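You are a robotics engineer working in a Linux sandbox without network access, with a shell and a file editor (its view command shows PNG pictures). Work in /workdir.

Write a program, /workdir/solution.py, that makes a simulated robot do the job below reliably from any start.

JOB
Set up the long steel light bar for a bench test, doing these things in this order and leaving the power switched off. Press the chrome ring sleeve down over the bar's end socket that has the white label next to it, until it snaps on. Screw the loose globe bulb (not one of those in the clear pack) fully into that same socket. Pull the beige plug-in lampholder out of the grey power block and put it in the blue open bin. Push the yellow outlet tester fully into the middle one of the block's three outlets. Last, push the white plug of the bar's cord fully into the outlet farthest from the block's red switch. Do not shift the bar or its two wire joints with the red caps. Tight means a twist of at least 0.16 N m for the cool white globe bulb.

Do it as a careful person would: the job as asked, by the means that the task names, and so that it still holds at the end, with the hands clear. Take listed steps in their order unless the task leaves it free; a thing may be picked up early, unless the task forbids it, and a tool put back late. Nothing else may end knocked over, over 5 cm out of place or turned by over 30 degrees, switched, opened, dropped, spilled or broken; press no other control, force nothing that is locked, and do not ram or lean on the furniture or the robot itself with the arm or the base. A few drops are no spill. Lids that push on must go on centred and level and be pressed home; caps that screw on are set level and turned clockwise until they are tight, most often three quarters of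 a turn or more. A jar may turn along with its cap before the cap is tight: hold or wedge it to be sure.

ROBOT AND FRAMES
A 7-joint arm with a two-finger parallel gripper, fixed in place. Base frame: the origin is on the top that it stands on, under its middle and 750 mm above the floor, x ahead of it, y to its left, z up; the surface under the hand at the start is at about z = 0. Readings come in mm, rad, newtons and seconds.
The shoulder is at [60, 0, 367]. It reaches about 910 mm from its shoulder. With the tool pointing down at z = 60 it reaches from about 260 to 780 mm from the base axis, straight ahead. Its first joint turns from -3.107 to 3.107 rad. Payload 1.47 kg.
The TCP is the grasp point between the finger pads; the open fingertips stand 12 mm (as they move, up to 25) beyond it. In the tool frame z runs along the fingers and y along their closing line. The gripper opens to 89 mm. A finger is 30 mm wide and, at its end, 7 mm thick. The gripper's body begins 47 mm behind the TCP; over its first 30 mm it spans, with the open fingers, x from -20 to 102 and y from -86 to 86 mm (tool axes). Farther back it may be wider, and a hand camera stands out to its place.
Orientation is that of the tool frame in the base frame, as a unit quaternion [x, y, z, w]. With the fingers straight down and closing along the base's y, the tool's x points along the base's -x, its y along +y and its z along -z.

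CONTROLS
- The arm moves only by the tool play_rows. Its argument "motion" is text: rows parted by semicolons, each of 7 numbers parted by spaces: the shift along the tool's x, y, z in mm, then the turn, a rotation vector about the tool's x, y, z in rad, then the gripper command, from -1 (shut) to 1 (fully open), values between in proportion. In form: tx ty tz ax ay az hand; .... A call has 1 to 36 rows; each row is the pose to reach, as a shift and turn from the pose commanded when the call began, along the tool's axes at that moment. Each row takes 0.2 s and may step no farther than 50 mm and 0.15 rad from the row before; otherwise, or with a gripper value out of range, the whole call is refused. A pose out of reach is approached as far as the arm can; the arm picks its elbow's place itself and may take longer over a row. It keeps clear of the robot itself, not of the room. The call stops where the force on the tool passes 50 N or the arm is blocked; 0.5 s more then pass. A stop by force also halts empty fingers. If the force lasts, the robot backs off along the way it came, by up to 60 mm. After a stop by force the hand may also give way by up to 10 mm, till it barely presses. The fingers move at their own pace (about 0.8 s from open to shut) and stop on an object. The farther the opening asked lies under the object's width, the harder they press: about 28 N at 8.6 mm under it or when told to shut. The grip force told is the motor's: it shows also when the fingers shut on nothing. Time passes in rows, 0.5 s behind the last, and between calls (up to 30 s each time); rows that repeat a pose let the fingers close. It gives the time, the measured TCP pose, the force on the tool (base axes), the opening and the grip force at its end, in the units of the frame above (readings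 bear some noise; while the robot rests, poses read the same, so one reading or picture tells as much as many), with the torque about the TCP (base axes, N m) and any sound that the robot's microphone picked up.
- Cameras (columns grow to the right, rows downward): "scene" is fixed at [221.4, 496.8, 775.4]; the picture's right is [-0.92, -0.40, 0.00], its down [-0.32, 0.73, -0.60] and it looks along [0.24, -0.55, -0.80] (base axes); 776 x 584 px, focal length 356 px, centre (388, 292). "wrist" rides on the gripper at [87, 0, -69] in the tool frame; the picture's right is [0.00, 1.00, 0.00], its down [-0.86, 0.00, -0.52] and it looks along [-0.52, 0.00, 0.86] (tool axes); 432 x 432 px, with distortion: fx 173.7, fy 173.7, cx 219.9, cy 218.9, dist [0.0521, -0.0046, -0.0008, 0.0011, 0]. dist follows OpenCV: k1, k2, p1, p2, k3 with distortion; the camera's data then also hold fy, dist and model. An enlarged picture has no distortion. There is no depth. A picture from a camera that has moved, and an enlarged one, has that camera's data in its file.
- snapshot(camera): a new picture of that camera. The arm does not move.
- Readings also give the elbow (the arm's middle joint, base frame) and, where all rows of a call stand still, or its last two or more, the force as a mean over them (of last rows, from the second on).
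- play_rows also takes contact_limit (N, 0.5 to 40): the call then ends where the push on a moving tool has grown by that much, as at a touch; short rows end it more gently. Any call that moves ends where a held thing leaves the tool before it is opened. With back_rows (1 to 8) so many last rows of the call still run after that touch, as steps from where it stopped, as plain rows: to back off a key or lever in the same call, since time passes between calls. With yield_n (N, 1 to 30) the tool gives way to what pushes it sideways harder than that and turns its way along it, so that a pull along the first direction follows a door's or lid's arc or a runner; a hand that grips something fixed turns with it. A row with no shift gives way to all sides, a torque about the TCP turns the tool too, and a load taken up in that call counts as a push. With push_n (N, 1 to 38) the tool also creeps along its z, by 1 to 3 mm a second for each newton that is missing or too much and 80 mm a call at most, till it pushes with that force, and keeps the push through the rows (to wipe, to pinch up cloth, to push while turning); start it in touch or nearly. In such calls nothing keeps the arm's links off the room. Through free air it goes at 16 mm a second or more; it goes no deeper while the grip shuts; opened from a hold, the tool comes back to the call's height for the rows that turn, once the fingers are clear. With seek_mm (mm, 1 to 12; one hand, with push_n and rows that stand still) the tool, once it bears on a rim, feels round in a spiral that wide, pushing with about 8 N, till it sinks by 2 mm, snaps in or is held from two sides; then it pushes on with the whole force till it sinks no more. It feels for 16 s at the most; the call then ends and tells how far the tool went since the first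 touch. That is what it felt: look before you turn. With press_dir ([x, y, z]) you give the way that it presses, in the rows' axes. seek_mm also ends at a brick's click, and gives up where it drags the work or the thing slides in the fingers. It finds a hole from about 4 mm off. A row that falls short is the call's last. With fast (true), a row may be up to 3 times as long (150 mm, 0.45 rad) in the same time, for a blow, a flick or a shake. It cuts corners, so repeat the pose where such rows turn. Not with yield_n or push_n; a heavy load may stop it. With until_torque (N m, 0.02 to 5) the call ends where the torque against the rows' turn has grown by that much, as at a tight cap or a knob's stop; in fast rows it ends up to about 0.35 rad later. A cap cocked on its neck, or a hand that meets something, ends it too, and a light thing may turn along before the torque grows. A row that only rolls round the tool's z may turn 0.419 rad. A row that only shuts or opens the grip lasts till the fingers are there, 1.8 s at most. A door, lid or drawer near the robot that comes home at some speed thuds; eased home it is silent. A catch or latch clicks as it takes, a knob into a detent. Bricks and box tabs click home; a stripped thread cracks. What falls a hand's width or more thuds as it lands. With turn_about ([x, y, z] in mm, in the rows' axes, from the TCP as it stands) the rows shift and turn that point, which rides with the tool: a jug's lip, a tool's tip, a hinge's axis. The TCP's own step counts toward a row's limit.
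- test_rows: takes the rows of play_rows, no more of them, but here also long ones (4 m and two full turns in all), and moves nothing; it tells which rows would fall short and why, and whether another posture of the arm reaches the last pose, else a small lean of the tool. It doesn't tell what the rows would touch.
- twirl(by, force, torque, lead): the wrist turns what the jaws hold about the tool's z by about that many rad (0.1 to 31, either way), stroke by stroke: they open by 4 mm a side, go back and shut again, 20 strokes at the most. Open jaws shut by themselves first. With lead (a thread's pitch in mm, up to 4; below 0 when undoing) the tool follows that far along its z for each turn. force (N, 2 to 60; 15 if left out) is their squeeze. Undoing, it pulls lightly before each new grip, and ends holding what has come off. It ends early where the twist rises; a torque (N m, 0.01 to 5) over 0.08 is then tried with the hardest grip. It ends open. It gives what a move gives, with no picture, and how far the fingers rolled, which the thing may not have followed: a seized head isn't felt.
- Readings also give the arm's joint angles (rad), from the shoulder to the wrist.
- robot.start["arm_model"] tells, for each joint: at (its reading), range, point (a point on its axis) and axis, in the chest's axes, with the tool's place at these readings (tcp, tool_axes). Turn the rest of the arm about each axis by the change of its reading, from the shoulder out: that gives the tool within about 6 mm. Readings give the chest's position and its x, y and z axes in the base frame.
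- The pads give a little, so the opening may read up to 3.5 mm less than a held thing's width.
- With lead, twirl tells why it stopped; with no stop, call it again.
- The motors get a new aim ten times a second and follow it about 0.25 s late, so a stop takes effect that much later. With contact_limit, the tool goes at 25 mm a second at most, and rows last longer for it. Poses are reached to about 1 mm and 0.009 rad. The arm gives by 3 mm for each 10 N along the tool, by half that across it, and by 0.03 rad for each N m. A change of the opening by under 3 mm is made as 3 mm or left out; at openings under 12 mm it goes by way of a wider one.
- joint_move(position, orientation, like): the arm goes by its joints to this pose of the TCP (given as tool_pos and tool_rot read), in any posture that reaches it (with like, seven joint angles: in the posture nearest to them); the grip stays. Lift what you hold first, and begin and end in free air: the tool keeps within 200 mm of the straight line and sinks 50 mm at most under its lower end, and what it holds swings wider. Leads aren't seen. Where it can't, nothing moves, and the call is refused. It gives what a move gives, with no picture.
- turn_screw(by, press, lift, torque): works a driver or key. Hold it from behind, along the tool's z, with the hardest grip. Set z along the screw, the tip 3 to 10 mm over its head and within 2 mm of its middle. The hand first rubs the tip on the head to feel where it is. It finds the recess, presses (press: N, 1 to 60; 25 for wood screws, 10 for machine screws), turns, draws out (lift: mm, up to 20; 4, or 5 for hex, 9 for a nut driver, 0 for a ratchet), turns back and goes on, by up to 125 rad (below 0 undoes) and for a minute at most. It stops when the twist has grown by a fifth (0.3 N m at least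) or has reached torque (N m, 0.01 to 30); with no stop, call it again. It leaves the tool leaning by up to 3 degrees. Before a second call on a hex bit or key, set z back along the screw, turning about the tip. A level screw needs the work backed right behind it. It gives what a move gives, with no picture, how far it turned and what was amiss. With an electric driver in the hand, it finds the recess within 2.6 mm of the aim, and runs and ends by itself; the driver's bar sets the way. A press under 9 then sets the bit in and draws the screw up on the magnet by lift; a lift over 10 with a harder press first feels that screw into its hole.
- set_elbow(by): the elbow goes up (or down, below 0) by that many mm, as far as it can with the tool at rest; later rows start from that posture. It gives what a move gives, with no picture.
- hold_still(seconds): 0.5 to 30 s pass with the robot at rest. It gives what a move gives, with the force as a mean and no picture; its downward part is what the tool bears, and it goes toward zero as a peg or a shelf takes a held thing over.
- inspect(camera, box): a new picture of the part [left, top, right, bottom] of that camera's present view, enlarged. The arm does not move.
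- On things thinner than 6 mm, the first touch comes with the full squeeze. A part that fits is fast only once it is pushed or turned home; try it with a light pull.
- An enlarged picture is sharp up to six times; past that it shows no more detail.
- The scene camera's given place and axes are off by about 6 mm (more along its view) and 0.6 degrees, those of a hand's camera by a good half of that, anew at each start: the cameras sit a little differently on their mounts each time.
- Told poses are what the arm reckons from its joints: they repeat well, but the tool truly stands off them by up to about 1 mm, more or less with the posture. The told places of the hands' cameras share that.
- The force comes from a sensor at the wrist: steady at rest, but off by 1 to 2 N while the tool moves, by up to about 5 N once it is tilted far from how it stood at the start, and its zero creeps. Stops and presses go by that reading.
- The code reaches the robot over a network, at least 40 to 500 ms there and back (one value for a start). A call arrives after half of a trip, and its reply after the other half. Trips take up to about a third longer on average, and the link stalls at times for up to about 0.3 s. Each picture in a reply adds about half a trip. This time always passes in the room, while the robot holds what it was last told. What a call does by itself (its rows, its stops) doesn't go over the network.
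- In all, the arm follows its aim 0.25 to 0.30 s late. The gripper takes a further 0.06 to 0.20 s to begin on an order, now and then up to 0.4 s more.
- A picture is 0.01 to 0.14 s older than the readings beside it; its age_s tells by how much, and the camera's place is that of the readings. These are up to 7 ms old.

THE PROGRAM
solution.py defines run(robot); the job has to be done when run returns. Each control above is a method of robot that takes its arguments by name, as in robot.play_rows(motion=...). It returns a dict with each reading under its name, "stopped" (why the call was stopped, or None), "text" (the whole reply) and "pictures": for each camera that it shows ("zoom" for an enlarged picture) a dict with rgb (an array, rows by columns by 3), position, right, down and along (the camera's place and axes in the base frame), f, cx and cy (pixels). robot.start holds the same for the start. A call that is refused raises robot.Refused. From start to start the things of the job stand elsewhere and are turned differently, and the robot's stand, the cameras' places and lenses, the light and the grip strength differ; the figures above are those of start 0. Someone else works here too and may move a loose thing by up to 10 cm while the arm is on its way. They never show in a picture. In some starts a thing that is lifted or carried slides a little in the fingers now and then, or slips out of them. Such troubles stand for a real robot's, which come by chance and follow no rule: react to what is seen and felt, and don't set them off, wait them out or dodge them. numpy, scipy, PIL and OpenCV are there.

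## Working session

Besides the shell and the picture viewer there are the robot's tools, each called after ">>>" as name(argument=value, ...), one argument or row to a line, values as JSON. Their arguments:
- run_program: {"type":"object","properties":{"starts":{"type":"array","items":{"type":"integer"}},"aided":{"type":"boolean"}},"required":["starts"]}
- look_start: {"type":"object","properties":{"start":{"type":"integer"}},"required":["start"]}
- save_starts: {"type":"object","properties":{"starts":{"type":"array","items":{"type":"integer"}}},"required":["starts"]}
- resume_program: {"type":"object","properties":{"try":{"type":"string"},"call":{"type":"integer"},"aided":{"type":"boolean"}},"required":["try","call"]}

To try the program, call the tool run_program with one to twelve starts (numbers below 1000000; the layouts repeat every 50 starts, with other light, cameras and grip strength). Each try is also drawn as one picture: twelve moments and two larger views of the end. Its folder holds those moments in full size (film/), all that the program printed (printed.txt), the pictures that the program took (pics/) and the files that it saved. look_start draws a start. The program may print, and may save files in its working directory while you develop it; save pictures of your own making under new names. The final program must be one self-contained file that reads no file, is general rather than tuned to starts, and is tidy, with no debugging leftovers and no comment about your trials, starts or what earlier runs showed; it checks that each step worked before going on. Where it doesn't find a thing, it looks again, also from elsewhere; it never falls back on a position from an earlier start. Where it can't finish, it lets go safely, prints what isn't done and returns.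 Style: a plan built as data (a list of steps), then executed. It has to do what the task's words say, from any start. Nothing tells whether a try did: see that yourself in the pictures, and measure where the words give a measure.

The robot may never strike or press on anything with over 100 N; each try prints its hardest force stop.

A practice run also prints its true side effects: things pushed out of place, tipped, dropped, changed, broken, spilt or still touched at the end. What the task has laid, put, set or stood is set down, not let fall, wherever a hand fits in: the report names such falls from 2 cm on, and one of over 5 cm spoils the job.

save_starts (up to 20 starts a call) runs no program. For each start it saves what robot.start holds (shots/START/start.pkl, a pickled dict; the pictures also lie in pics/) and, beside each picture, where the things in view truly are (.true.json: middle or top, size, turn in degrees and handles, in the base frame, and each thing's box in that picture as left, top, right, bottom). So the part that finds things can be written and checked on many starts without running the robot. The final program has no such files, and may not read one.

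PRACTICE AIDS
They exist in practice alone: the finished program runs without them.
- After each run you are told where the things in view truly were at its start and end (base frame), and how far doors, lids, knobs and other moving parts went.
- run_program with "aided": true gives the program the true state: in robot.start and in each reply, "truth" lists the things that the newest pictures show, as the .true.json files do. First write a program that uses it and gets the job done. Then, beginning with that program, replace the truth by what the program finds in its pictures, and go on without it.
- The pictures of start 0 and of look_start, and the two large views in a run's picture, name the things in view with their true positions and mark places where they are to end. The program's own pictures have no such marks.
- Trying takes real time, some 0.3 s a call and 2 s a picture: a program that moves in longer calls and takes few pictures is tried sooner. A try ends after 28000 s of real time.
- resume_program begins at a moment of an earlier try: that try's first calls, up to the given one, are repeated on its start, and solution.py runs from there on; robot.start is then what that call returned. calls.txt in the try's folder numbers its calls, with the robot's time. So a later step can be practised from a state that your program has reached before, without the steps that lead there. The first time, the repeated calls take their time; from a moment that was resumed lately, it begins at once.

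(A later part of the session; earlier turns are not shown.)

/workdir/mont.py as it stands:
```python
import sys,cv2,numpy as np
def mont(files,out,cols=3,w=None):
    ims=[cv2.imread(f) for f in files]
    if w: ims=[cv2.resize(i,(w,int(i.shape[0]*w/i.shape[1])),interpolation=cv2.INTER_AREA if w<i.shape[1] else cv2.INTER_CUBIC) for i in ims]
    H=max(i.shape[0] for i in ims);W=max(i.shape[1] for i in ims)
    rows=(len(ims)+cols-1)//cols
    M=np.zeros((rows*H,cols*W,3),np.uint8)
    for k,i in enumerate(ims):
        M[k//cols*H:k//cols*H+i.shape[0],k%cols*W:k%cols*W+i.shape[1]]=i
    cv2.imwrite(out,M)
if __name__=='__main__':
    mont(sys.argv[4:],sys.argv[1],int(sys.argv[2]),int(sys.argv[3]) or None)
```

```bash
cd /workdir; cat > tab2.py <<'E'
import json,glob,pickle,sys,collections,numpy as np
for s in range(50):
    T={}
    for c in ('scene','wrist'):
        try: d=json.load(open(f'shots/{s}/pics/000_{c}.true.json'))
        except: continue
        for t in d['things']:
            if 'centre' in t: T[t['name']]=t
    if not T: continue
    d=pickle.load(open(f'shots/{s}/start.pkl','rb'))
    o=np.array(T['middle bench outlet']['centre'][:2]+[0])-[240,-245,0] if 'middle bench outlet' in T else np.zeros(3)
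    print(s,o[:2],end=' ')
    for n in ['fourth lampholder','outlet tester','extension cord plug','cool white globe bulb','chrome socket sleeve','parts bin']:
        if n in T: print(n[:5],(np.array(T[n]['centre'])-o)[:2].astype(int),T[n].get('yaw'),end=' ')
    print(d['pictures']['scene']['position'].astype(int), np.round(d['joint angles'],1))
E
python3 tab2.py
```

```text
0 [0. 0.] fourt [279 203] None outle [328 -91] -107.0 exten [ 71 320] -91.0 cool  [440  50] -90.0 parts [ 442 -271] -6.0 [221 496 775] [-0.9 -0.5  0.2  2.5  0.1  1.1  2.4]
1 [0. 0.] fourt [279 203] None outle [328 -91] -107.0 exten [ 71 320] -91.0 cool  [440  50] -90.0 [220 645 616] [ 1.8 -0.8 -1.3  1.9 -0.8  1.5 -2.5]
2 [  0. 400.] fourt [279 203] None outle [329 -91] -107.0 exten [ 71 320] -91.0 cool  [440  50] -90.0 parts [ 423 -242] 178.0 [221 647 614] [ 0.8 -0.4  0.1  2.4  0.1  1.1 -2.2]
3 [0. 0.] fourt [279 203] None outle [328 -91] -107.0 exten [ 71 320] -91.0 parts [ 472 -422] 176.0 [220 495 616] [-0.9 -0.   0.   2.1  0.   1.   2.3]
4 [  0. 400.] fourt [279 203] None outle [328 -91] -107.0 exten [ 71 320] -91.0 [ 222 -495  616] [ 1.3 -0.4  0.1  2.4  0.   1.1 -1.7]
5 [0. 0.] fourt [279 203] None outle [328 -91] -107.0 exten [ 71 320] -91.0 parts [ 466 -406] -8.0 [ 50 645 616] [-0.2 -0.1 -0.4  2.  -0.   1.2  2.5]
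6 [ 0. 50.] fourt [279 203] None outle [328 -91] -107.0 exten [ 71 320] -91.0 cool  [440  50] -90.0 parts [ 471 -387] 179.0 [222 647 615] [-1.8 -0.9  1.2  2.2  0.8  1.4  2.2]
7 [  0. -50.] fourt [279 203] None outle [328 -91] -107.0 exten [ 71 320] -91.0 cool  [440  50] -90.0 parts [ 463 -387] 163.0 [219 495 616] [-0.7 -0.2  0.1  2.3  0.   1.   2.5]
8 [ 0. 50.] fourt [279 203] None outle [328 -91] -107.0 exten [ 71 320] -91.0 cool  [440  50] -90.0 chrom [448 277] -90.0 parts [ 449 -265] 179.0 [221 497 615] [ 1.5 -0.6 -1.2  2.3 -0.6  1.1 -2.5]
9 [-50.  50.] fourt [279 203] None outle [328 -91] -107.0 exten [ 71 320] -91.0 cool  [440  50] -90.0 chrom [448 277] -90.0 [222 498 614] [ 1.2 -0.6 -0.6  2.3 -0.4  1.4 -2.4]
10 [ 0. 50.] fourt [279 203] None outle [328 -91] -107.0 exten [ 71 320] -91.0 chrom [448 277] -90.0 [ 50 646 775] [ 0.8 -0.1  0.1  2.1  0.   1.2 -2.2]
11 [ 0. 50.] fourt [279 203] None outle [328 -91] -107.0 exten [ 71 320] -91.0 cool  [440  50] -90.0 parts [ 445 -337] -3.0 [ 52 646 616] [-0.8 -0.2  0.4  2.3  0.1  1.1  2.6]
12 [  0. 400.] fourt [279 203] None outle [329 -91] -107.0 exten [ 71 320] -91.0 [398 648 774] [ 1.5 -0.2  0.1  2.2  0.   1.1 -1.5]
13 [0. 0.] fourt [279 203] None outle [328 -91] -107.0 exten [ 71 320] -91.0 cool  [440  50] -90.0 [ 49 645 615] [-0.8 -0.2  0.1  2.4  0.   1.   2.4]
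14 [ 0. 50.] fourt [279 203] None outle [328 -91] -107.0 exten [ 71 320] -91.0 cool  [440  50] -90.0 chrom [448 277] -90.0 [ 52 496 615] [ 1.  -0.5 -0.5  2.4 -0.2  1.1 -2.5]
15 [0. 0.] fourt [279 203] None outle [328 -91] -107.0 exten [ 71 320] -91.0 cool  [440  50] -90.0 chrom [448 277] -90.0 parts [ 463 -402] 7.0 [218 496 616] [ 1.3 -0.7 -1.3  2.3 -0.7  1.2 -2.7]
16 [-50.   0.] fourt [279 203] None outle [328 -91] -107.0 exten [ 71 320] -91.0 cool  [440  50] -90.0 parts [ 472 -457] -179.0 [220 645 616] [-1.  -0.3  0.6  2.3  0.2  1.1  2.6]
17 [  0. 400.] fourt [279 203] None outle [329 -91] -107.0 exten [ 71 320] -91.0 parts [ 480 -433] 180.0 [ 55 647 611] [ 1.6 -0.6 -1.2  2.2 -0.6  1.3 -2.4]
18 [ 0. 50.] fourt [279 203] None outle [328 -91] -107.0 exten [ 71 320] -91.0 [397 648 775] [ 0.8 -0.5  0.1  2.4  0.1  1.3 -2.2]
19 [0. 0.] fourt [279 203] None outle [328 -91] -107.0 exten [ 71 320] -91.0 cool  [440  50] -90.0 parts [ 444 -350] 3.0 [220 496 615] [-0.6 -0.1  0.1  2.1  0.   1.1  2.6]
20 [0. 0.] fourt [279 203] None outle [328 -91] -107.0 exten [ 71 320] -91.0 cool  [440  50] -90.0 [ 49 495 616] [-1.8 -0.8  1.1  2.1  0.7  1.5  2.2]
21 [0. 0.] fourt [279 203] None outle [328 -91] -107.0 exten [ 71 320] -91.0 parts [ 440 -259] -180.0 [ 53 646 616] [-0.8 -0.2  0.1  2.1  0.   1.2  2.5]
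22 [0. 0.] fourt [279 203] None outle [328 -91] -107.0 exten [ 71 320] -91.0 cool  [440  50] -90.0 parts [ 445 -324] 5.0 [220 645 776] [-0.6 -0.5  0.2  2.3  0.1  1.3  2.6]
23 [ 0. 50.] fourt [279 203] None outle [328 -91] -107.0 exten [ 71 320] -91.0 cool  [440  50] -90.0 chrom [448 277] -90.0 [218 645 617] [ 1.7 -0.6 -1.1  2.2 -0.6  1.3 -2.3]
24 [-50.  50.] fourt [279 203] None outle [328 -91] -107.0 exten [ 71 320] -91.0 cool  [440  50] -90.0 chrom [448 277] -90.0 [ 51 497 615] [ 0.7 -0.2  0.1  2.2  0.   1.1 -2.3]
25 [0. 0.] fourt [279 203] None outle [328 -91] -107.0 exten [ 71 320] -91.0 cool  [440  50] -90.0 chrom [448 277] -90.0 [ 52 498 775] [ 1.1 -0.6 -0.7  2.4 -0.4  1.3 -2.5]
26 [-50.   0.] fourt [279 203] None outle [328 -91] -107.0 exten [ 71 320] -91.0 cool  [440  50] -90.0 [ 50 645 616] [-0.9 -0.3  0.4  2.1  0.1  1.3  2.6]
27 [ 0. 50.] fourt [279 203] None outle [328 -91] -107.0 exten [ 71 320] -91.0 chrom [448 277] -90.0 [ 50 645 616] [ 0.7  0.   0.1  1.8 -0.   1.3 -2.3]
28 [0. 0.] fourt [279 203] None outle [328 -91] -107.0 exten [ 71 320] -91.0 parts [ 474 -396] 175.0 [221 496 615] [-1.  -0.3  0.1  2.5  0.   1.   2.2]
29 [0. 0.] fourt [279 203] None outle [328 -91] -107.0 exten [ 71 320] -91.0 cool  [440  50] -90.0 [ 52 646 616] [-0.7 -0.4  0.4  2.4  0.1  1.1  2.7]
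30 [ 0. 50.] fourt [279 203] None outle [328 -91] -107.0 exten [ 71 320] -91.0 cool  [440  50] -90.0 chrom [447 277] -90.0 [220 497 615] [ 0.6  0.1  0.1  2.  -0.   1.1 -2.4]
31 [  0. -50.] fourt [279 203] None outle [328 -91] -107.0 exten [ 71 320] -91.0 parts [ 464 -400] 178.0 [ 53 497 775] [ 0.  -0.1 -0.7  2.  -0.1  1.2  2.5]
32 [0. 0.] fourt [279 203] None outle [328 -91] -107.0 exten [ 71 320] -91.0 cool  [440  50] -90.0 chrom [448 277] -90.0 [ 51 497 775] [ 1.  -0.6 -0.5  2.6 -0.3  1.1 -2.4]
33 [0. 0.] fourt [279 203] None outle [328 -91] -107.0 exten [ 71 320] -91.0 parts [ 440 -145] 175.0 [221 496 615] [-0.9  0.1  0.4  2.1 -0.   1.   2.6]
34 [ 0. 50.] fourt [279 203] None outle [328 -91] -107.0 exten [ 71 320] -91.0 cool  [440  50] -90.0 chrom [448 277] -90.0 [ 52 497 615] [ 0.2  0.1  0.3  2.1 -0.   1.  -2.6]
```

```bash
cd /workdir; cat > base.py <<'E'
import numpy as np, cv2, pickle
from scipy.spatial.transform import Rotation as Rot

def unit(v):
    v=np.asarray(v,float); return v/np.linalg.norm(v)
def frame(z,x):
    z=unit(z); x=unit(np.asarray(x,float)-z*np.dot(x,z))
    return np.column_stack([x,np.cross(z,x),z])
def hdir(a): return np.array([np.cos(a),np.sin(a),0.])
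UP=np.array([0,0,1.])
CAM=np.array([87.,0,-69])
def look_pose(target,dist,az,pitch=0.0):
    """camera looks at target; az: direction of tool -x (fingers side); pitch 0 = camera straight down"""
    a=np.arcsin(0.518)-pitch
    h=hdir(az)
    z=-UP*np.cos(a)-h*np.sin(a)
    R=frame(z,-h)
    along=R@np.array([-0.518,0,0.855])
    return np.asarray(target)-along*dist-R@CAM,R
class Arm:
    def __init__(s,robot):
        s.robot=robot; s.take(robot.start); s.hand=1.0
    def take(s,r):
        s.r=r; s.p=np.array(r['tool_pos'],float); s.R=Rot.from_quat(r['tool_rot']).as_matrix(); return r
    def rows(s,p,R,hand,step=45,rstep=0.14):
        d=s.R.T@(np.asarray(p)-s.p); w=Rot.from_matrix(s.R.T@R).as_rotvec()
        n=int(max(1,np.ceil(np.linalg.norm(d)/step),np.ceil(np.linalg.norm(w)/rstep)))
        return '; '.join(' '.join('%.4f'%v for v in [*(d*k/n),*(w*k/n),hand]) for k in range(1,n+1))
    def move(s,p,R=None,hand=None,step=45,**kw):
        if hand is not None: s.hand=hand
        R=s.R if R is None else R
        r=s.take(s.robot.play_rows(motion=s.rows(p,R,s.hand,step),**kw))
        print('move',np.round(p,1),'->',s.p,'rot err %.4f'%np.linalg.norm(Rot.from_matrix(s.R.T@R).as_rotvec()),r['stopped'],r['contact_force'],r['joint angles'])
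        return r
E
cat base.py > solution.py; cat >> solution.py <<'E'
def run(robot):
    a=Arm(robot); out={}
    def shot(name,t,dist,az,pitch,zoom=70):
        p,R=look_pose(t,dist,az,pitch)
        a.move([a.p[0],a.p[1],max(a.p[2],p[2],200)])
        a.move([p[0],p[1],max(p[2],200)],R)
        r=a.move(p,R)
        z=robot.inspect(camera='wrist',box=[220-zoom,219-zoom,220+zoom,219+zoom])
        out[name]=(r,z)
        return r,z
    r,z=shot('block',[240,-245,40],200,-0.5,0.2)
    print(r['text']); print(z['text']); print({k:(v if k!='rgb' else v.shape) for k,v in z['pictures']['zoom'].items()})
    print(r.keys(), r['pictures'].keys())
    shot('tester',[328,-91,14],180,0,0.2,50)
    shot('bulb',[440,50,50],220,0,0.7,60)
    shot('socket',[279,203,30],180,0.7,0.2,60)
    shot('socket2',[279,203,30],180,0.7,0.7,50)
    shot('sleeve',[448,277,11],180,0.6,0.2,40)
    shot('sleeve2',[448,277,11],200,0.6,0.7,40)
    shot('plug',[71,320,8],200,1.5,0.3,50)
    pickle.dump(out,open('out.pkl','wb'))
E
```

```text
(no output)
```

>>> run_program(
  starts=[0],
  aided=true,
)

```text
start 0: the program ran to its end; ended at 36 s after 32 calls; force stops 0; side effects: none; picture: runs/004_start0/film.png
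truly, at the start (base frame, mm): fourth lampholder middle [279.0, 203.0, 17.0], turned to 0.0 degrees (shut -2.0, open 2.0); plug-in lampholder middle [240.0, -295.0, 53.0], turned -90.0 degrees; parts bin top [442.0, -271.0, 4.0], turned -6.0 degrees; outlet tester middle [328.0, -91.0, 14.0], turned -107.0 degrees; middle bench outlet middle [240.0, -245.0, 31.0], turned -90.0 degrees; extension cord plug middle [71.0, 320.0, 8.0], turned -91.0 degrees; left bench outlet middle [240.0, -195.0, 31.0], turned -90.0 degrees; test button middle [250.0, -334.0, 42.0], slid to -0.0 (shut 0.0, open 3.0); battery cap middle [325.0, -177.0, 10.0], turned 99.0 degrees; voltage pen middle [335.0, -250.0, 9.0], turned 99.0 degrees; reset button middle [230.0, -334.0, 42.0], slid to -0.0 (shut 0.0, open 3.0); parts bin middle [442.0, -271.0, 38.0], turned -6.0 degrees; power block switch middle [240.0, -392.0, 44.0], turned to -12.0 degrees (shut -12.0, open 12.0); dimmer knob middle [240.0, -463.0, 47.0], turned to 135.0 degrees (shut -135.0, open 135.0); cool white globe bulb middle [440.0, 50.0, 50.0], turned -90.0 degrees; cross screwdriver middle [345.0, -475.0, 15.0], turned -84.0 degrees
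truly, at the end (base frame, mm): fourth lampholder middle [279.0, 203.0, 17.0], turned to 0.0 degrees (shut -2.0, open 2.0); plug-in lampholder middle [240.0, -295.0, 53.0], turned -90.0 degrees; parts bin top [442.0, -271.0, 4.0], turned -6.0 degrees; outlet tester middle [328.0, -91.0, 14.0], turned -107.0 degrees; middle bench outlet middle [240.0, -245.0, 31.0], turned -90.0 degrees; extension cord plug middle [71.0, 320.0, 8.0], turned -91.0 degrees; left bench outlet middle [240.0, -195.0, 31.0], turned -90.0 degrees; neutral cord tail middle [181.0, 335.0, 3.0]; wire nut middle [168.0, 395.0, 7.0], turned -152.0 degrees; extension cord middle [169.0, 252.0, 5.0]; split cord end middle [188.0, 288.0, 2.0], turned -90.0 degrees; live cord tail middle [197.0, 351.0, 3.0]; wire nut middle [178.0, 418.0, 7.0], turned -127.0 degrees; white lead middle [244.0, 366.0, 30.0]; black lead middle [251.0, 362.0, 34.0]; third lampholder middle [264.0, 347.0, 17.0], turned to 0.0 degrees (shut -2.0, open 2.0)
truly, parts that move: fourth lampholder turns from -2 (shut) to 2 (open) degrees: 0 at the start, 0 to 0 on the way, 0 at the end; test button slides from 0 (shut) to 3 (open) mm: -0 at the start, -0 to -0 on the way, -0 at the end; reset button slides from 0 (shut) to 3 (open) mm: -0 at the start, -0 to -0 on the way, -0 at the end; power block switch turns from -12 (shut) to 12 (open) degrees: -12 at the start, -12 to -12 on the way, -12 at the end; dimmer knob turns from -135 (shut) to 135 (open) degrees: 135 at the start, 135 to 135 on the way, 135 at the end; voltage pen button slides from 0 (shut) to 2 (open) mm: -0 at the start, -0 to -0 on the way, -0 at the end; third lampholder turns from -2 (shut) to 2 (open) degrees: 0 at the start, 0 to 0 on the way, 0 at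 the end
539, 0.222, 0.264, 2.541, -0.216, 0.73, 3.06]
move [350.8 -92.4 200. ] -> [350.6 -91.6 200.4] rot err 0.0105 None [-0.7, 0.1, 0.4] [-0.532, -0.087, 0.279, 2.503, -0.068, 1.054, 2.925]
move [394.9  50.  200. ] -> [395.2  49.7 199.4] rot err 0.0066 None [-0.1, 0.5, 0.1] [-0.37, -0.356, 0.592, 2.805, 0.335, 0.51, 3.068]
move [394.9  50.  163.5] -> [394.7  49.4 162.9] rot err 0.0045 None [-0.6, 0.1, -0.6] [-0.475, -0.22, 0.71, 2.834, 0.337, 0.34, 3.063]
move [394.7  49.4 200. ] -> [395.1  49.6 199.8] rot err 0.0020 None [0.5, 0.5, -0.4] [-0.419, -0.374, 0.646, 2.806, 0.4, 0.515, 3.012]
move [296.4 217.7 200. ] -> [297.2 218.5 201.1] rot err 0.0044 None [0.0, -0.4, 0.0] [-0.681, -0.106, 1.408, 2.421, 0.126, 1.091, 3.072]
move [296.4 217.7 112. ] -> [296.  217.2 111. ] rot err 0.0065 None [-0.1, 0.2, 0.1] [-1.321, -0.447, 2.094, 2.445, 0.517, 0.909, 2.779]
move [296.  217.2 200. ] -> [294.8 217.1 200.1] rot err 0.0106 None [-0.5, -0.3, -0.3] [-0.791, -0.422, 1.497, 2.419, 0.431, 1.162, 2.813]
move [264.2 190.6 200. ] -> [265.1 191.  200.5] rot err 0.0034 None [-0.3, 0.3, 0.6] [0.031, -0.787, 0.888, 2.946, 0.867, 0.785, 2.595]
move [264.2 190.6 112.9] -> [264.4 189.6 113.3] rot err 0.0056 None [0.5, 0.5, 0.3] [0.141, -0.131, 0.81, 3.012, 0.62, 0.089, 2.782]
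move [264.4 189.6 200. ] -> [263.8 189.4 199.1] rot err 0.0060 None [-0.2, 0.5, 0.1] [0.237, -0.677, 0.668, 2.981, 0.641, 0.661, 2.763]
move [466.8 289.9 200. ] -> [466.9 289.8 199.4] rot err 0.0048 None [0.4, -0.5, 0.2] [-1.813, -0.737, 2.224, 1.658, 0.52, 1.408, 2.798]
move [466.8 289.9  93. ] -> [467.2 290.   92.8] rot err 0.0009 None [-0.4, -0.4, -0.1] [-1.873, -0.913, 2.334, 1.689, 0.646, 1.222, 2.747]
move [467.2 290.  200. ] -> [466.7 289.6 200.6] rot err 0.0028 None [0.1, -0.4, 0.2] [-1.798, -0.738, 2.204, 1.665, 0.527, 1.405, 2.793]
move [421.4 258.8 200. ] -> [421.2 258.9 199.6] rot err 0.0059 None [-0.3, 0.3, 0.6] [-1.077, -0.291, 1.721, 2.433, 0.539, 0.571, 2.775]
move [421.4 258.8 109.2] -> [421.7 259.1 108.7] rot err 0.0040 None [-0.5, 0.0, -0.5] [-1.559, -0.492, 2.283, 2.4, 0.965, 0.41, 2.466]
move [421.7 259.1 200. ] -> [420.8 259.  200.6] rot err 0.0028 None [-0.3, 0.4, -0.4] [-1.056, -0.312, 1.702, 2.433, 0.571, 0.578, 2.754]
move [ 71.6 328.6 200. ] -> [ 71.4 328.1 199.3] rot err 0.0053 None [0.3, -0.3, 0.2] [0.169, -0.333, 1.351, 2.48, 0.368, 1.028, 2.868]
move [ 71.6 328.6 111. ] -> [ 72.6 328.6 111.1] rot err 0.0072 None [0.6, -0.4, -0.4] [-0.51, -0.368, 2.093, 2.513, 0.49, 0.766, 2.801]
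```

```bash
cd /workdir; ls runs/004_start0 runs/004_start0/pics | head -120 | tr '\n' ' '; head -60 runs/004_start0/printed.txt | cut -c1-600; head -5 runs/004_start0/calls.txt | cut -c1-300
```

```text
runs/004_start0: calls.txt film film.png out.pkl pics printed.txt solution.py  runs/004_start0/pics: 000_scene.json 000_scene.png 000_wrist.json 000_wrist.png 004_zoom.json 004_zoom.png 009_zoom.json 009_zoom.png 014_zoom.json 014_zoom.png 019_zoom.json 019_zoom.png 023_zoom.json 023_zoom.png 028_zoom.json 028_zoom.png 033_zoom.json 033_zoom.png 038_zoom.json 038_zoom.png move [ 321.7 -209.8  327.7] -> [ 321.7 -209.8  327.7] rot err 0.0000 None [0.0, -0.1, -0.1] [-0.939, -0.473, 0.234, 2.477, 0.117, 1.131, 2.361]
move [ 256.5 -254.   200. ] -> [ 256.4 -254.   200.2] rot err 0.0048 None [-0.8, 0.4, 0.5] [-1.115, -0.038, 0.272, 2.452, -0.115, 1.056, 2.875]
move [ 256.5 -254.   141.6] -> [ 256.7 -254.5  140.9] rot err 0.0075 None [-0.6, 0.2, -0.1] [-1.103, 0.12, 0.253, 2.484, -0.188, 0.881, 2.936]
time: 3.8
tool_pos: [256.7, -254.5, 140.9]
tool_rot: [0.241, 0.955, 0.044, -0.168]
contact_force: [-0.6, 0.2, -0.1]
moment: [-0.04, -0.06, 0.0]
gripper_width: 88.9
finger_force: 0.0
joint angles: [-1.103, 0.12, 0.253, 2.484, -0.188, 0.881, 2.936]
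elbow: [110.1, -70.0, 652.1]
joints allow a turn about the tool's z of: [0.0, -6.283]
chest position: [-0.0, -0.1, 367.0]
chest axes: [[1.0, 0.0, 0.0], [0.0, 1.0, 0.0], [0.0, 0.0, 1.0]]
3.11 times; it has an f, cx and cy of its own
{'position': array([ 205.1, -227. ,  236.3]), 'right': array([0.4773, 0.8787, 0.0037]), 'down': array([ 0.8614, -0.4687,  0.1959]), 'along': array([ 0.1739, -0.0902, -0.9806]), 'f': 540.6, 'cx': 215.9, 'cy': 215.4, 'age_s': 0.045, 'rgb': (432, 432, 3)}
dict_keys(['stopped', 'text', 'time', 'tool_pos', 'tool_rot', 'contact_force', 'moment', 'gripper_width', 'finger_force', 'joint angles', 'elbow', "joints allow a turn about the tool's z of", 'chest position', 'chest axes', 'truth', 'pictures']) dict_keys([])
move [ 256.7 -254.5  200. ] -> [ 256.7 -253.7  201.2] rot err 0.0044 None [-0.4, 0.3, 0.5] [-1.091, -0.042, 0.25, 2.452, -0.119, 1.058, 2.869]
move [350.8 -91.  200. ] -> [351.1 -89.9 199.1] rot err 0.0055 None [-0.3, 0.0, -0.2] [-0.766, -0.089, 0.524, 2.499, -0.051, 1.054, 2.922]
move [350.8 -91.   96. ] -> [350.8 -92.4  96.3] rot err 0.0077 None [-0.1, 0.3, 0.3] [-0.539, 0.222, 0.264, 2.541, -0.216, 0.73, 3.06]
move [350.8 -92.4 200. ] -> [350.6 -91.6 200.4] rot err 0.0105 None [-0.7, 0.1, 0.4] [-0.532, -0.087, 0.279, 2.503, -0.068, 1.054, 2.925]
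move [394.9  50.  200. ] -> [395.2  49.7 199.4] rot err 0.0066 None [-0.1, 0.5, 0.1] [-0.37, -0.356, 0.592, 2.805, 0.335, 0.51, 3.068]
move [394.9  50.  163.5] -> [394.7  49.4 162.9] rot err 0.0045 None [-0.6, 0.1, -0.6] [-0.475, -0.22, 0.71, 2.834, 0.337, 0.34, 3.063]
move [394.7  49.4 200. ] -> [395.1  49.6 199.8] rot err 0.0020 None [0.5, 0.5, -0.4] [-0.419, -0.374, 0.646, 2.806, 0.4, 0.515, 3.012]
move [296.4 217.7 200. ] -> [297.2 218.5 201.1] rot err 0.0044 None [0.0, -0.4, 0.0] [-0.681, -0.106, 1.408, 2.421, 0.126, 1.091, 3.072]
move [296.4 217.7 112. ] -> [296.  217.2 111. ] rot err 0.0065 None [-0.1, 0.2, 0.1] [-1.321, -0.447, 2.094, 2.445, 0.517, 0.909, 2.779]
move [296.  217.2 200. ] -> [294.8 217.1 200.1] rot err 0.0106 None [-0.5, -0.3, -0.3] [-0.791, -0.422, 1.497, 2.419, 0.431, 1.162, 2.813]
move [264.2 190.6 200. ] -> [265.1 191.  200.5] rot err 0.0034 None [-0.3, 0.3, 0.6] [0.031, -0.787, 0.888, 2.946, 0.867, 0.785, 2.595]
move [264.2 190.6 112.9] -> [264.4 189.6 113.3] rot err 0.0056 None [0.5, 0.5, 0.3] [0.141, -0.131, 0.81, 3.012, 0.62, 0.089, 2.782]
move [264.4 189.6 200. ] -> [263.8 189.4 199.1] rot err 0.0060 None [-0.2, 0.5, 0.1] [0.237, -0.677, 0.668, 2.981, 0.641, 0.661, 2.763]
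move [466.8 289.9 200. ] -> [466.9 289.8 199.4] rot err 0.0048 None [0.4, -0.5, 0.2] [-1.813, -0.737, 2.224, 1.658, 0.52, 1.408, 2.798]
move [466.8 289.9  93. ] -> [467.2 290.   92.8] rot err 0.0009 None [-0.4, -0.4, -0.1] [-1.873, -0.913, 2.334, 1.689, 0.646, 1.222, 2.747]
move [467.2 290.  200. ] -> [466.7 289.6 200.6] rot err 0.0028 None [0.1, -0.4, 0.2] [-1.798, -0.738, 2.204, 1.665, 0.527, 1.405, 2.793]
move [421.4 258.8 200. ] -> [421.2 258.9 199.6] rot err 0.0059 None [-0.3, 0.3, 0.6] [-1.077, -0.291, 1.721, 2.433, 0.539, 0.571, 2.775]
move [421.4 258.8 109.2] -> [421.7 259.1 108.7] rot err 0.0040 None [-0.5, 0.0, -0.5] [-1.559, -0.492, 2.283, 2.4, 0.965, 0.41, 2.466]
move [421.7 259.1 200. ] -> [420.8 259.  200.6] rot err 0.0028 None [-0.3, 0.4, -0.4] [-1.056, -0.312, 1.702, 2.433, 0.571, 0.578, 2.754]
move [ 71.6 328.6 200. ] -> [ 71.4 328.1 199.3] rot err 0.0053 None [0.3, -0.3, 0.2] [0.169, -0.333, 1.351, 2.48, 0.368, 1.028, 2.868]
move [ 71.6 328.6 111. ] -> [ 72.6 328.6 111.1] rot err 0.0072 None [0.6, -0.4, -0.4] [-0.51, -0.368, 2.093, 2.513, 0.49, 0.766, 2.801]
1 0.8 s play_rows
2 2.5 s play_rows
3 3.8 s play_rows
4 3.9 s inspect
5 5.0 s play_rows
```

```bash
cd /workdir; python3 mont.py v/a.png 4 0 runs/004_start0/pics/*zoom.png
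```

```text
(no output)
```

View /workdir/v/a.png

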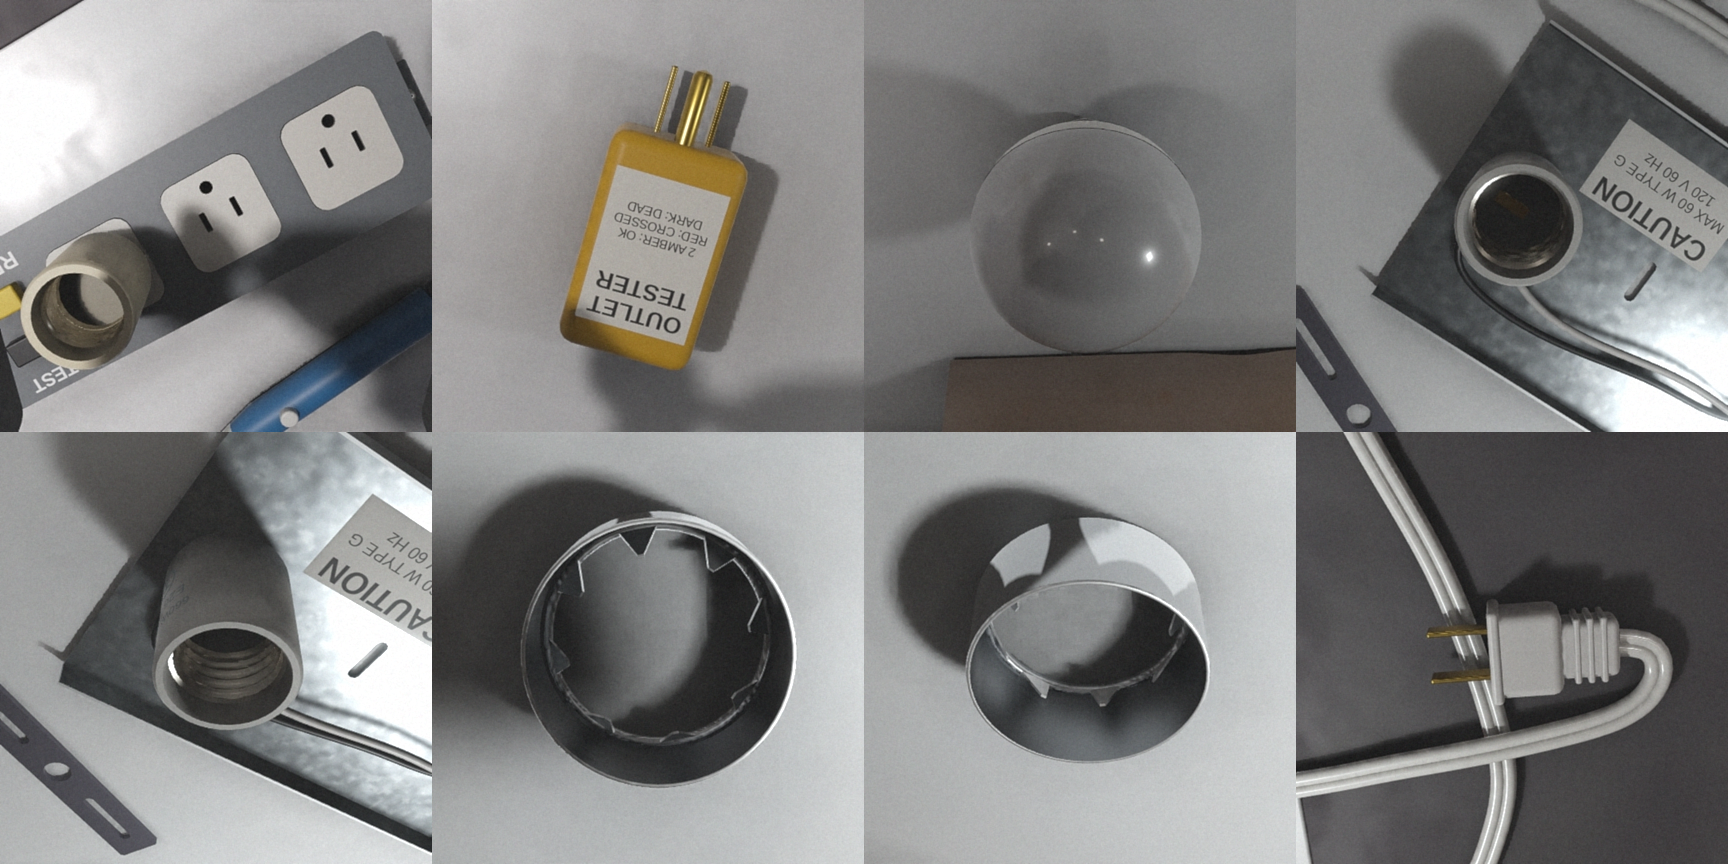

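```bash
cd /workdir; cat base.py > solution.py; cat >> solution.py <<'E'
def run(robot):
    a=Arm(robot); out={}
    def shot(name,t,dist,az,pitch,zoom=70):
        p,R=look_pose(t,dist,az,pitch)
        a.move([a.p[0],a.p[1],max(a.p[2],p[2],220)])
        a.move([p[0],p[1],max(p[2],220)],R)
        r=a.move(p,R)
        z=robot.inspect(camera='wrist',box=[220-zoom,219-zoom,220+zoom,219+zoom])
        out[name]=(r,z)
        return r,z
    def sc(name,half=60):
        c=robot.start['pictures']['scene']
        d=a.p-a.R[:,2]*60-c['position']; u=c['cx']+c['f']*(d@c['right'])/(d@c['along']); v=c['cy']+c['f']*(d@c['down'])/(d@c['along'])
        out[name]=(a.r,robot.inspect(camera='scene',box=[int(u-half),int(v-half),int(u+half),int(v+half)]))
    a.move([400,0,300])
    shot('cord',[170,360,0],380,1.2,0.1,110)
    shot('cord2',[170,170,0],380,1.2,0.0,130)
    out['w']=(a.r,robot.snapshot(camera='wrist'))
    a.move([330,200,250])
    # side views of the gripper
    c=robot.start['pictures']['scene']
    h=unit(np.array([330,200,0])-c['position']*[1,1,0])
    z=unit(-UP*0.7-h*0.7)
    a.move([300,220,150],frame(-UP,[-.3,1,0]))
    sc('g1',70)
    a.move([300,220,150],frame([0,.6,-.8],[0,1,0]))
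    sc('g2',70)
    a.move([300,220,150],hand=-0.4); robot.hold_still(seconds=1)
    sc('g3',70)
    a.move([350,220,150],frame([.7,0,-.7],[1,0,0]))
    sc('g4',90)
    out['s']=(a.r,robot.snapshot(camera='scene'))
    pickle.dump(out,open('out.pkl','wb'))
E
```

```text
(no output)
```

>>> run_program(
  starts=[14],
)

```text
start 14: the program ran to its end; ended at 29 s after 21 calls; force stops 0; side effects: none; picture: runs/005_start14/film.png
truly, at the start (base frame, mm): fourth lampholder middle [279.0, 253.0, 17.0], turned to 0.0 degrees (shut -2.0, open 2.0); plug-in lampholder middle [240.0, -245.0, 53.0], turned -90.0 degrees; outlet tester middle [328.0, -41.0, 14.0], turned -107.0 degrees; middle bench outlet middle [240.0, -195.0, 31.0], turned -90.0 degrees; extension cord plug middle [71.0, 370.0, 8.0], turned -91.0 degrees; left bench outlet middle [240.0, -145.0, 31.0], turned -90.0 degrees; cool white globe bulb middle [440.0, 100.0, 50.0], turned -90.0 degrees; mounting crossbar middle [375.0, 259.0, 1.0], turned -111.0 degrees; packed mirror middle [623.0, 407.0, 280.0], turned -90.0 degrees; chrome socket sleeve middle [448.0, 327.0, 11.0], turned -90.0 degrees; black lead middle [251.0, 412.0, 34.0]; third lampholder middle [264.0, 397.0, 17.0], turned to 0.0 degrees (shut -2.0, open 2.0); extension cord middle [169.0, 302.0, 5.0]; white lead middle [244.0, 416.0, 30.0]; split cord end middle [188.0, 338.0, 2.0], turned -90.0 degrees; battery cap middle [325.0, -127.0, 10.0], turned 99.0 degrees
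truly, at the end (base frame, mm): fourth lampholder middle [279.0, 253.0, 17.0], turned to 0.0 degrees (shut -2.0, open 2.0); plug-in lampholder middle [240.0, -245.0, 53.0], turned -90.0 degrees; outlet tester middle [328.0, -41.0, 14.0], turned -107.0 degrees; middle bench outlet middle [240.0, -195.0, 31.0], turned -90.0 degrees; extension cord plug middle [71.0, 370.0, 8.0], turned -91.0 degrees; left bench outlet middle [240.0, -145.0, 31.0], turned -90.0 degrees; mounting crossbar middle [375.0, 259.0, 1.0], turned -111.0 degrees; cool white globe bulb middle [440.0, 100.0, 50.0], turned -90.0 degrees; chrome socket sleeve middle [448.0, 327.0, 11.0], turned -90.0 degrees; third lampholder middle [264.0, 397.0, 17.0], turned to 0.0 degrees (shut -2.0, open 2.0); black lead middle [251.0, 412.0, 34.0]; extension cord middle [169.0, 302.0, 5.0]; split cord end middle [188.0, 338.0, 2.0], turned -90.0 degrees; white lead middle [244.0, 416.0, 30.0]; neutral cord tail middle [181.0, 385.0, 3.0]; live cord tail middle [197.0, 401.0, 3.0]
truly, parts that move: fourth lampholder turns from -2 (shut) to 2 (open) degrees: 0 at the start, 0 to 0 on the way, 0 at the end; third lampholder turns from -2 (shut) to 2 (open) degrees: 0 at the start, 0 to 0 on the way, 0 at the end; voltage pen button slides from 0 (shut) to 2 (open) mm: -0 at the start, -0 to -0 on the way, -0 at the end
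move [400   0 300] -> [399.7  -0.7 300.3] rot err 0.0028 None [0.1, 0.3, 0.1] [0.812, -0.567, -0.735, 2.506, -0.412, 1.112, -2.791]
move [399.7  -0.7 300.3] -> [ 3.996e+02 -2.000e-01  3.002e+02] rot err 0.0028 None [0.1, 0.2, 0.0] [0.812, -0.565, -0.733, 2.506, -0.412, 1.112, -2.789]
move [173.9 370.1 278.3] -> [174.7 370.7 278.2] rot err 0.0015 None [0.2, 0.2, -0.7] [0.965, 0.148, 0.304, 1.988, -0.01, 1.454, -3.06]
move [173.9 370.1 278.3] -> [173.8 369.6 277.7] rot err 0.0032 None [-0.2, -0.1, -0.4] [0.969, 0.145, 0.302, 1.993, -0.009, 1.45, -3.06]
move [173.8 369.6 277.7] -> [174.  369.6 277.7] rot err 0.0000 None [-0.2, -0.2, -0.5] [0.969, 0.145, 0.302, 1.993, -0.009, 1.45, -3.06]
move [184.  206.  275.8] -> [184.5 205.7 277.2] rot err 0.0072 None [-0.8, 0.0, -0.7] [-0.838, 0.607, 2.042, 2.421, -0.408, 1.614, -2.796]
move [184.  206.  275.8] -> [183.9 206.9 275.6] rot err 0.0106 None [-0.5, 0.2, -0.5] [-0.801, 0.606, 2.011, 2.41, -0.41, 1.621, -2.789]
move [330 200 250] -> [329.8 200.1 249.7] rot err 0.0053 None [-0.6, 0.1, -0.5] [-0.576, 0.78, 1.59, 2.128, -0.737, 1.742, -2.936]
move [300 220 150] -> [300.  220.2 149.5] rot err 0.0031 None [0.0, 0.3, -0.1] [-1.246, 0.265, 1.901, 2.742, -0.504, 0.543, -0.757]
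move [300 220 150] -> [300.5 219.9 151.2] rot err 0.0077 None [1.3, 0.2, 0.5] [-1.381, 0.922, 1.276, 2.882, -1.321, 0.239, -0.442]
move [300 220 150] -> [300.2 220.6 148.8] rot err 0.0027 None [1.2, 0.3, 0.8] [-1.361, 0.911, 1.26, 2.876, -1.337, 0.227, -0.426]
move [350 220 150] -> [350.  219.2 150.6] rot err 0.0054 None [0.6, 0.2, 0.1] [-0.815, 0.59, 1.623, 2.84, -1.983, 1.112, 2.407]
```

```bash
cd /workdir; python3 mont.py v/a.png 3 560 runs/005_start14/pics/*zoom.png; ls runs/005_start14/pics/
```

```text
000_scene.json
000_scene.png
000_wrist.json
000_wrist.png
006_zoom.json
006_zoom.png
011_zoom.json
011_zoom.png
012_wrist.json
012_wrist.png
016_zoom.json
016_zoom.png
018_zoom.json
018_zoom.png
022_zoom.json
022_zoom.png
024_zoom.json
024_zoom.png
025_scene.json
025_scene.png
```

View /workdir/v/a.png

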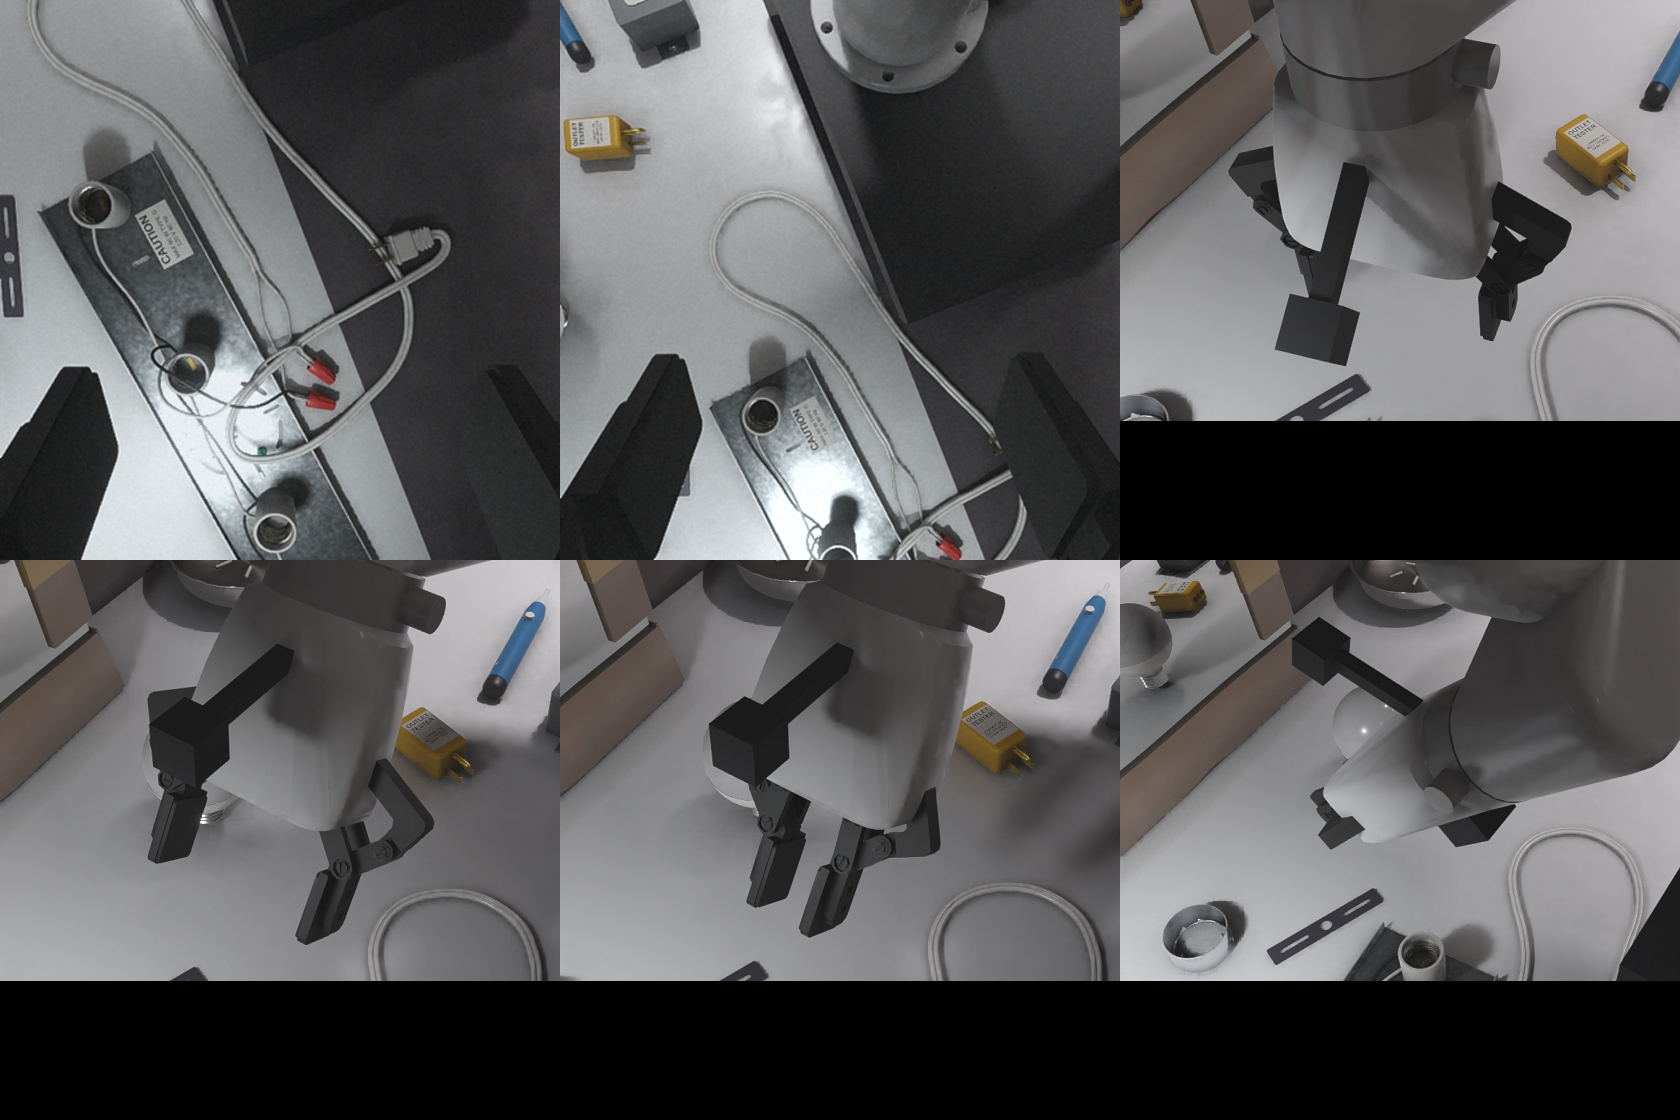

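```bash
cd /workdir; cat > vis.py <<'E'
import numpy as np, cv2, pickle
def proj(c,P):
    d=np.asarray(P,float)-c['position']
    z=d@c['along']; z=np.where(z>1,z,np.nan)
    x=(d@c['right'])/z; y=(d@c['down'])/z
    if 'dist' in c:
        k1,k2,p1,p2,k3=c['dist']; r=x*x+y*y; g=1+k1*r+k2*r*r
        g=np.where(r<4,g,np.nan)
        x,y=x*g+2*p1*x*y+p2*(r+2*x*x),y*g+p1*(r+2*y*y)+2*p2*x*y
    return np.stack([c['cx']+c['f']*x,c['cy']+c['f']*y],-1)
def ortho(c,x0,x1,y0,y1,z,res,grid=0):
    # image: up = +x, left = +y
    xs=np.arange(x1,x0,-res); ys=np.arange(y1,y0,-res)
    X,Y=np.meshgrid(xs,ys,indexing='ij')
    uv=np.nan_to_num(proj(c,np.stack([X,Y,np.full_like(X,z,dtype=float)],-1).astype(float)),nan=-9).astype(np.float32)
    im=cv2.remap(c['rgb'],uv[...,0]-.5,uv[...,1]-.5,cv2.INTER_CUBIC)
    im=np.ascontiguousarray(im[...,::-1])
    if grid:
        ov=im.copy()
        for x in np.arange(np.ceil(x0/grid)*grid,x1,grid):
            r=int(round((x1-x)/res)); cv2.line(ov,(0,r),(im.shape[1],r),(0,255,0),1); cv2.putText(im,'%d'%x,(0,r),0,.4,(0,255,255));cv2.putText(ov,'%d'%x,(0,r),0,.4,(0,255,255))
        for y in np.arange(np.ceil(y0/grid)*grid,y1,grid):
            r=int(round((y1-y)/res)); cv2.line(ov,(r,0),(r,im.shape[0]),(0,255,0),1); cv2.putText(im,'%d'%y,(r,10),0,.4,(0,255,255));cv2.putText(ov,'%d'%y,(r,10),0,.4,(0,255,255))
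        im=cv2.addWeighted(im,.75,ov,.25,0)
    return im
def gam(im,g=.6): return (255*(im/255.)**g).astype(np.uint8)
E
python3 - <<'E'
from vis import *
o=pickle.load(open('runs/005_start14/out.pkl','rb'))
ims=[]
for c in [o['w'][1]['pictures']['wrist'],o['s'][1]['pictures']['scene'],pickle.load(open('shots/12/start.pkl','rb'))['pictures']['scene']]:
    ims.append(gam(ortho(c,-300,250,-250,250,100,1.,50)))
cv2.imwrite('v/a.png',np.hstack(ims))
E
```

```text
(no output)
```

View /workdir/v/a.png

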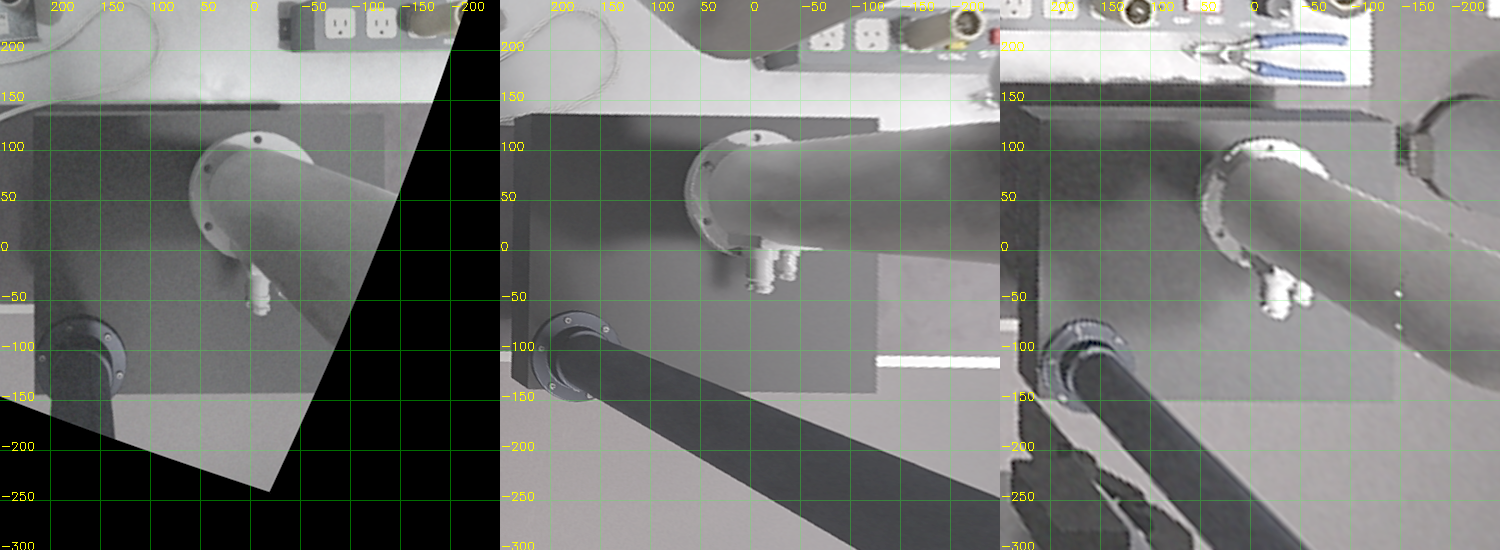

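```bash
cd /workdir; cat base.py > solution.py; cat >> solution.py <<'E'
def run(robot):
    a=Arm(robot); out={}
    def shot(name,t,dist,az,pitch,zoom=70):
        p,R=look_pose(t,dist,az,pitch)
        a.move([a.p[0],a.p[1],max(a.p[2],p[2],220)])
        a.move([p[0],p[1],max(p[2],220)],R)
        r=a.move(p,R)
        z=robot.inspect(camera='wrist',box=[220-zoom,219-zoom,220+zoom,219+zoom])
        out[name]=(r,z)
        return r,z
    shot('o1',[240,-195,40],150,-0.7,0.1,36)
    shot('o2',[240,-270,55],170,-0.9,0.7,50)
    shot('t1',[315,-88,14],150,-0.9,0.9,45)
    shot('t2',[325,-88,14],150,-0.3,0.1,50)
    shot('p1',[75,320,8],150,1.5,0.1,36)
    shot('p2',[80,320,8],150,1.2,0.9,36)
    a.move([a.p[0],a.p[1],250])
    a.move([400,0,300],frame(-UP,[-1,0,0]))
    def test(p,R):
        r=robot.test_rows(motion=a.rows(np.array(p)+[0,0,100],R,0,1e4,10)+';'+a.rows(p,R,0,1e4,10))
        return r
    print(test([240,-245,90],frame([.5,0,-.86],[-1,0,0])))
    for p in ([240,-245,90],[240,-195,90],[190,-195,90],[240,155,90],[240,-145,70],[190,-145,70],[240,205,70]):
        for t in (45,30,20,0):
            s,c=np.sin(np.radians(t)),np.cos(np.radians(t))
            print(p,'robot side',t,test(p,frame([s,0,-c],[-1,0,0]))['text'][:330].replace('\n',' '))
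    pickle.dump(out,open('out.pkl','wb'))
E
```

```text
(no output)
```

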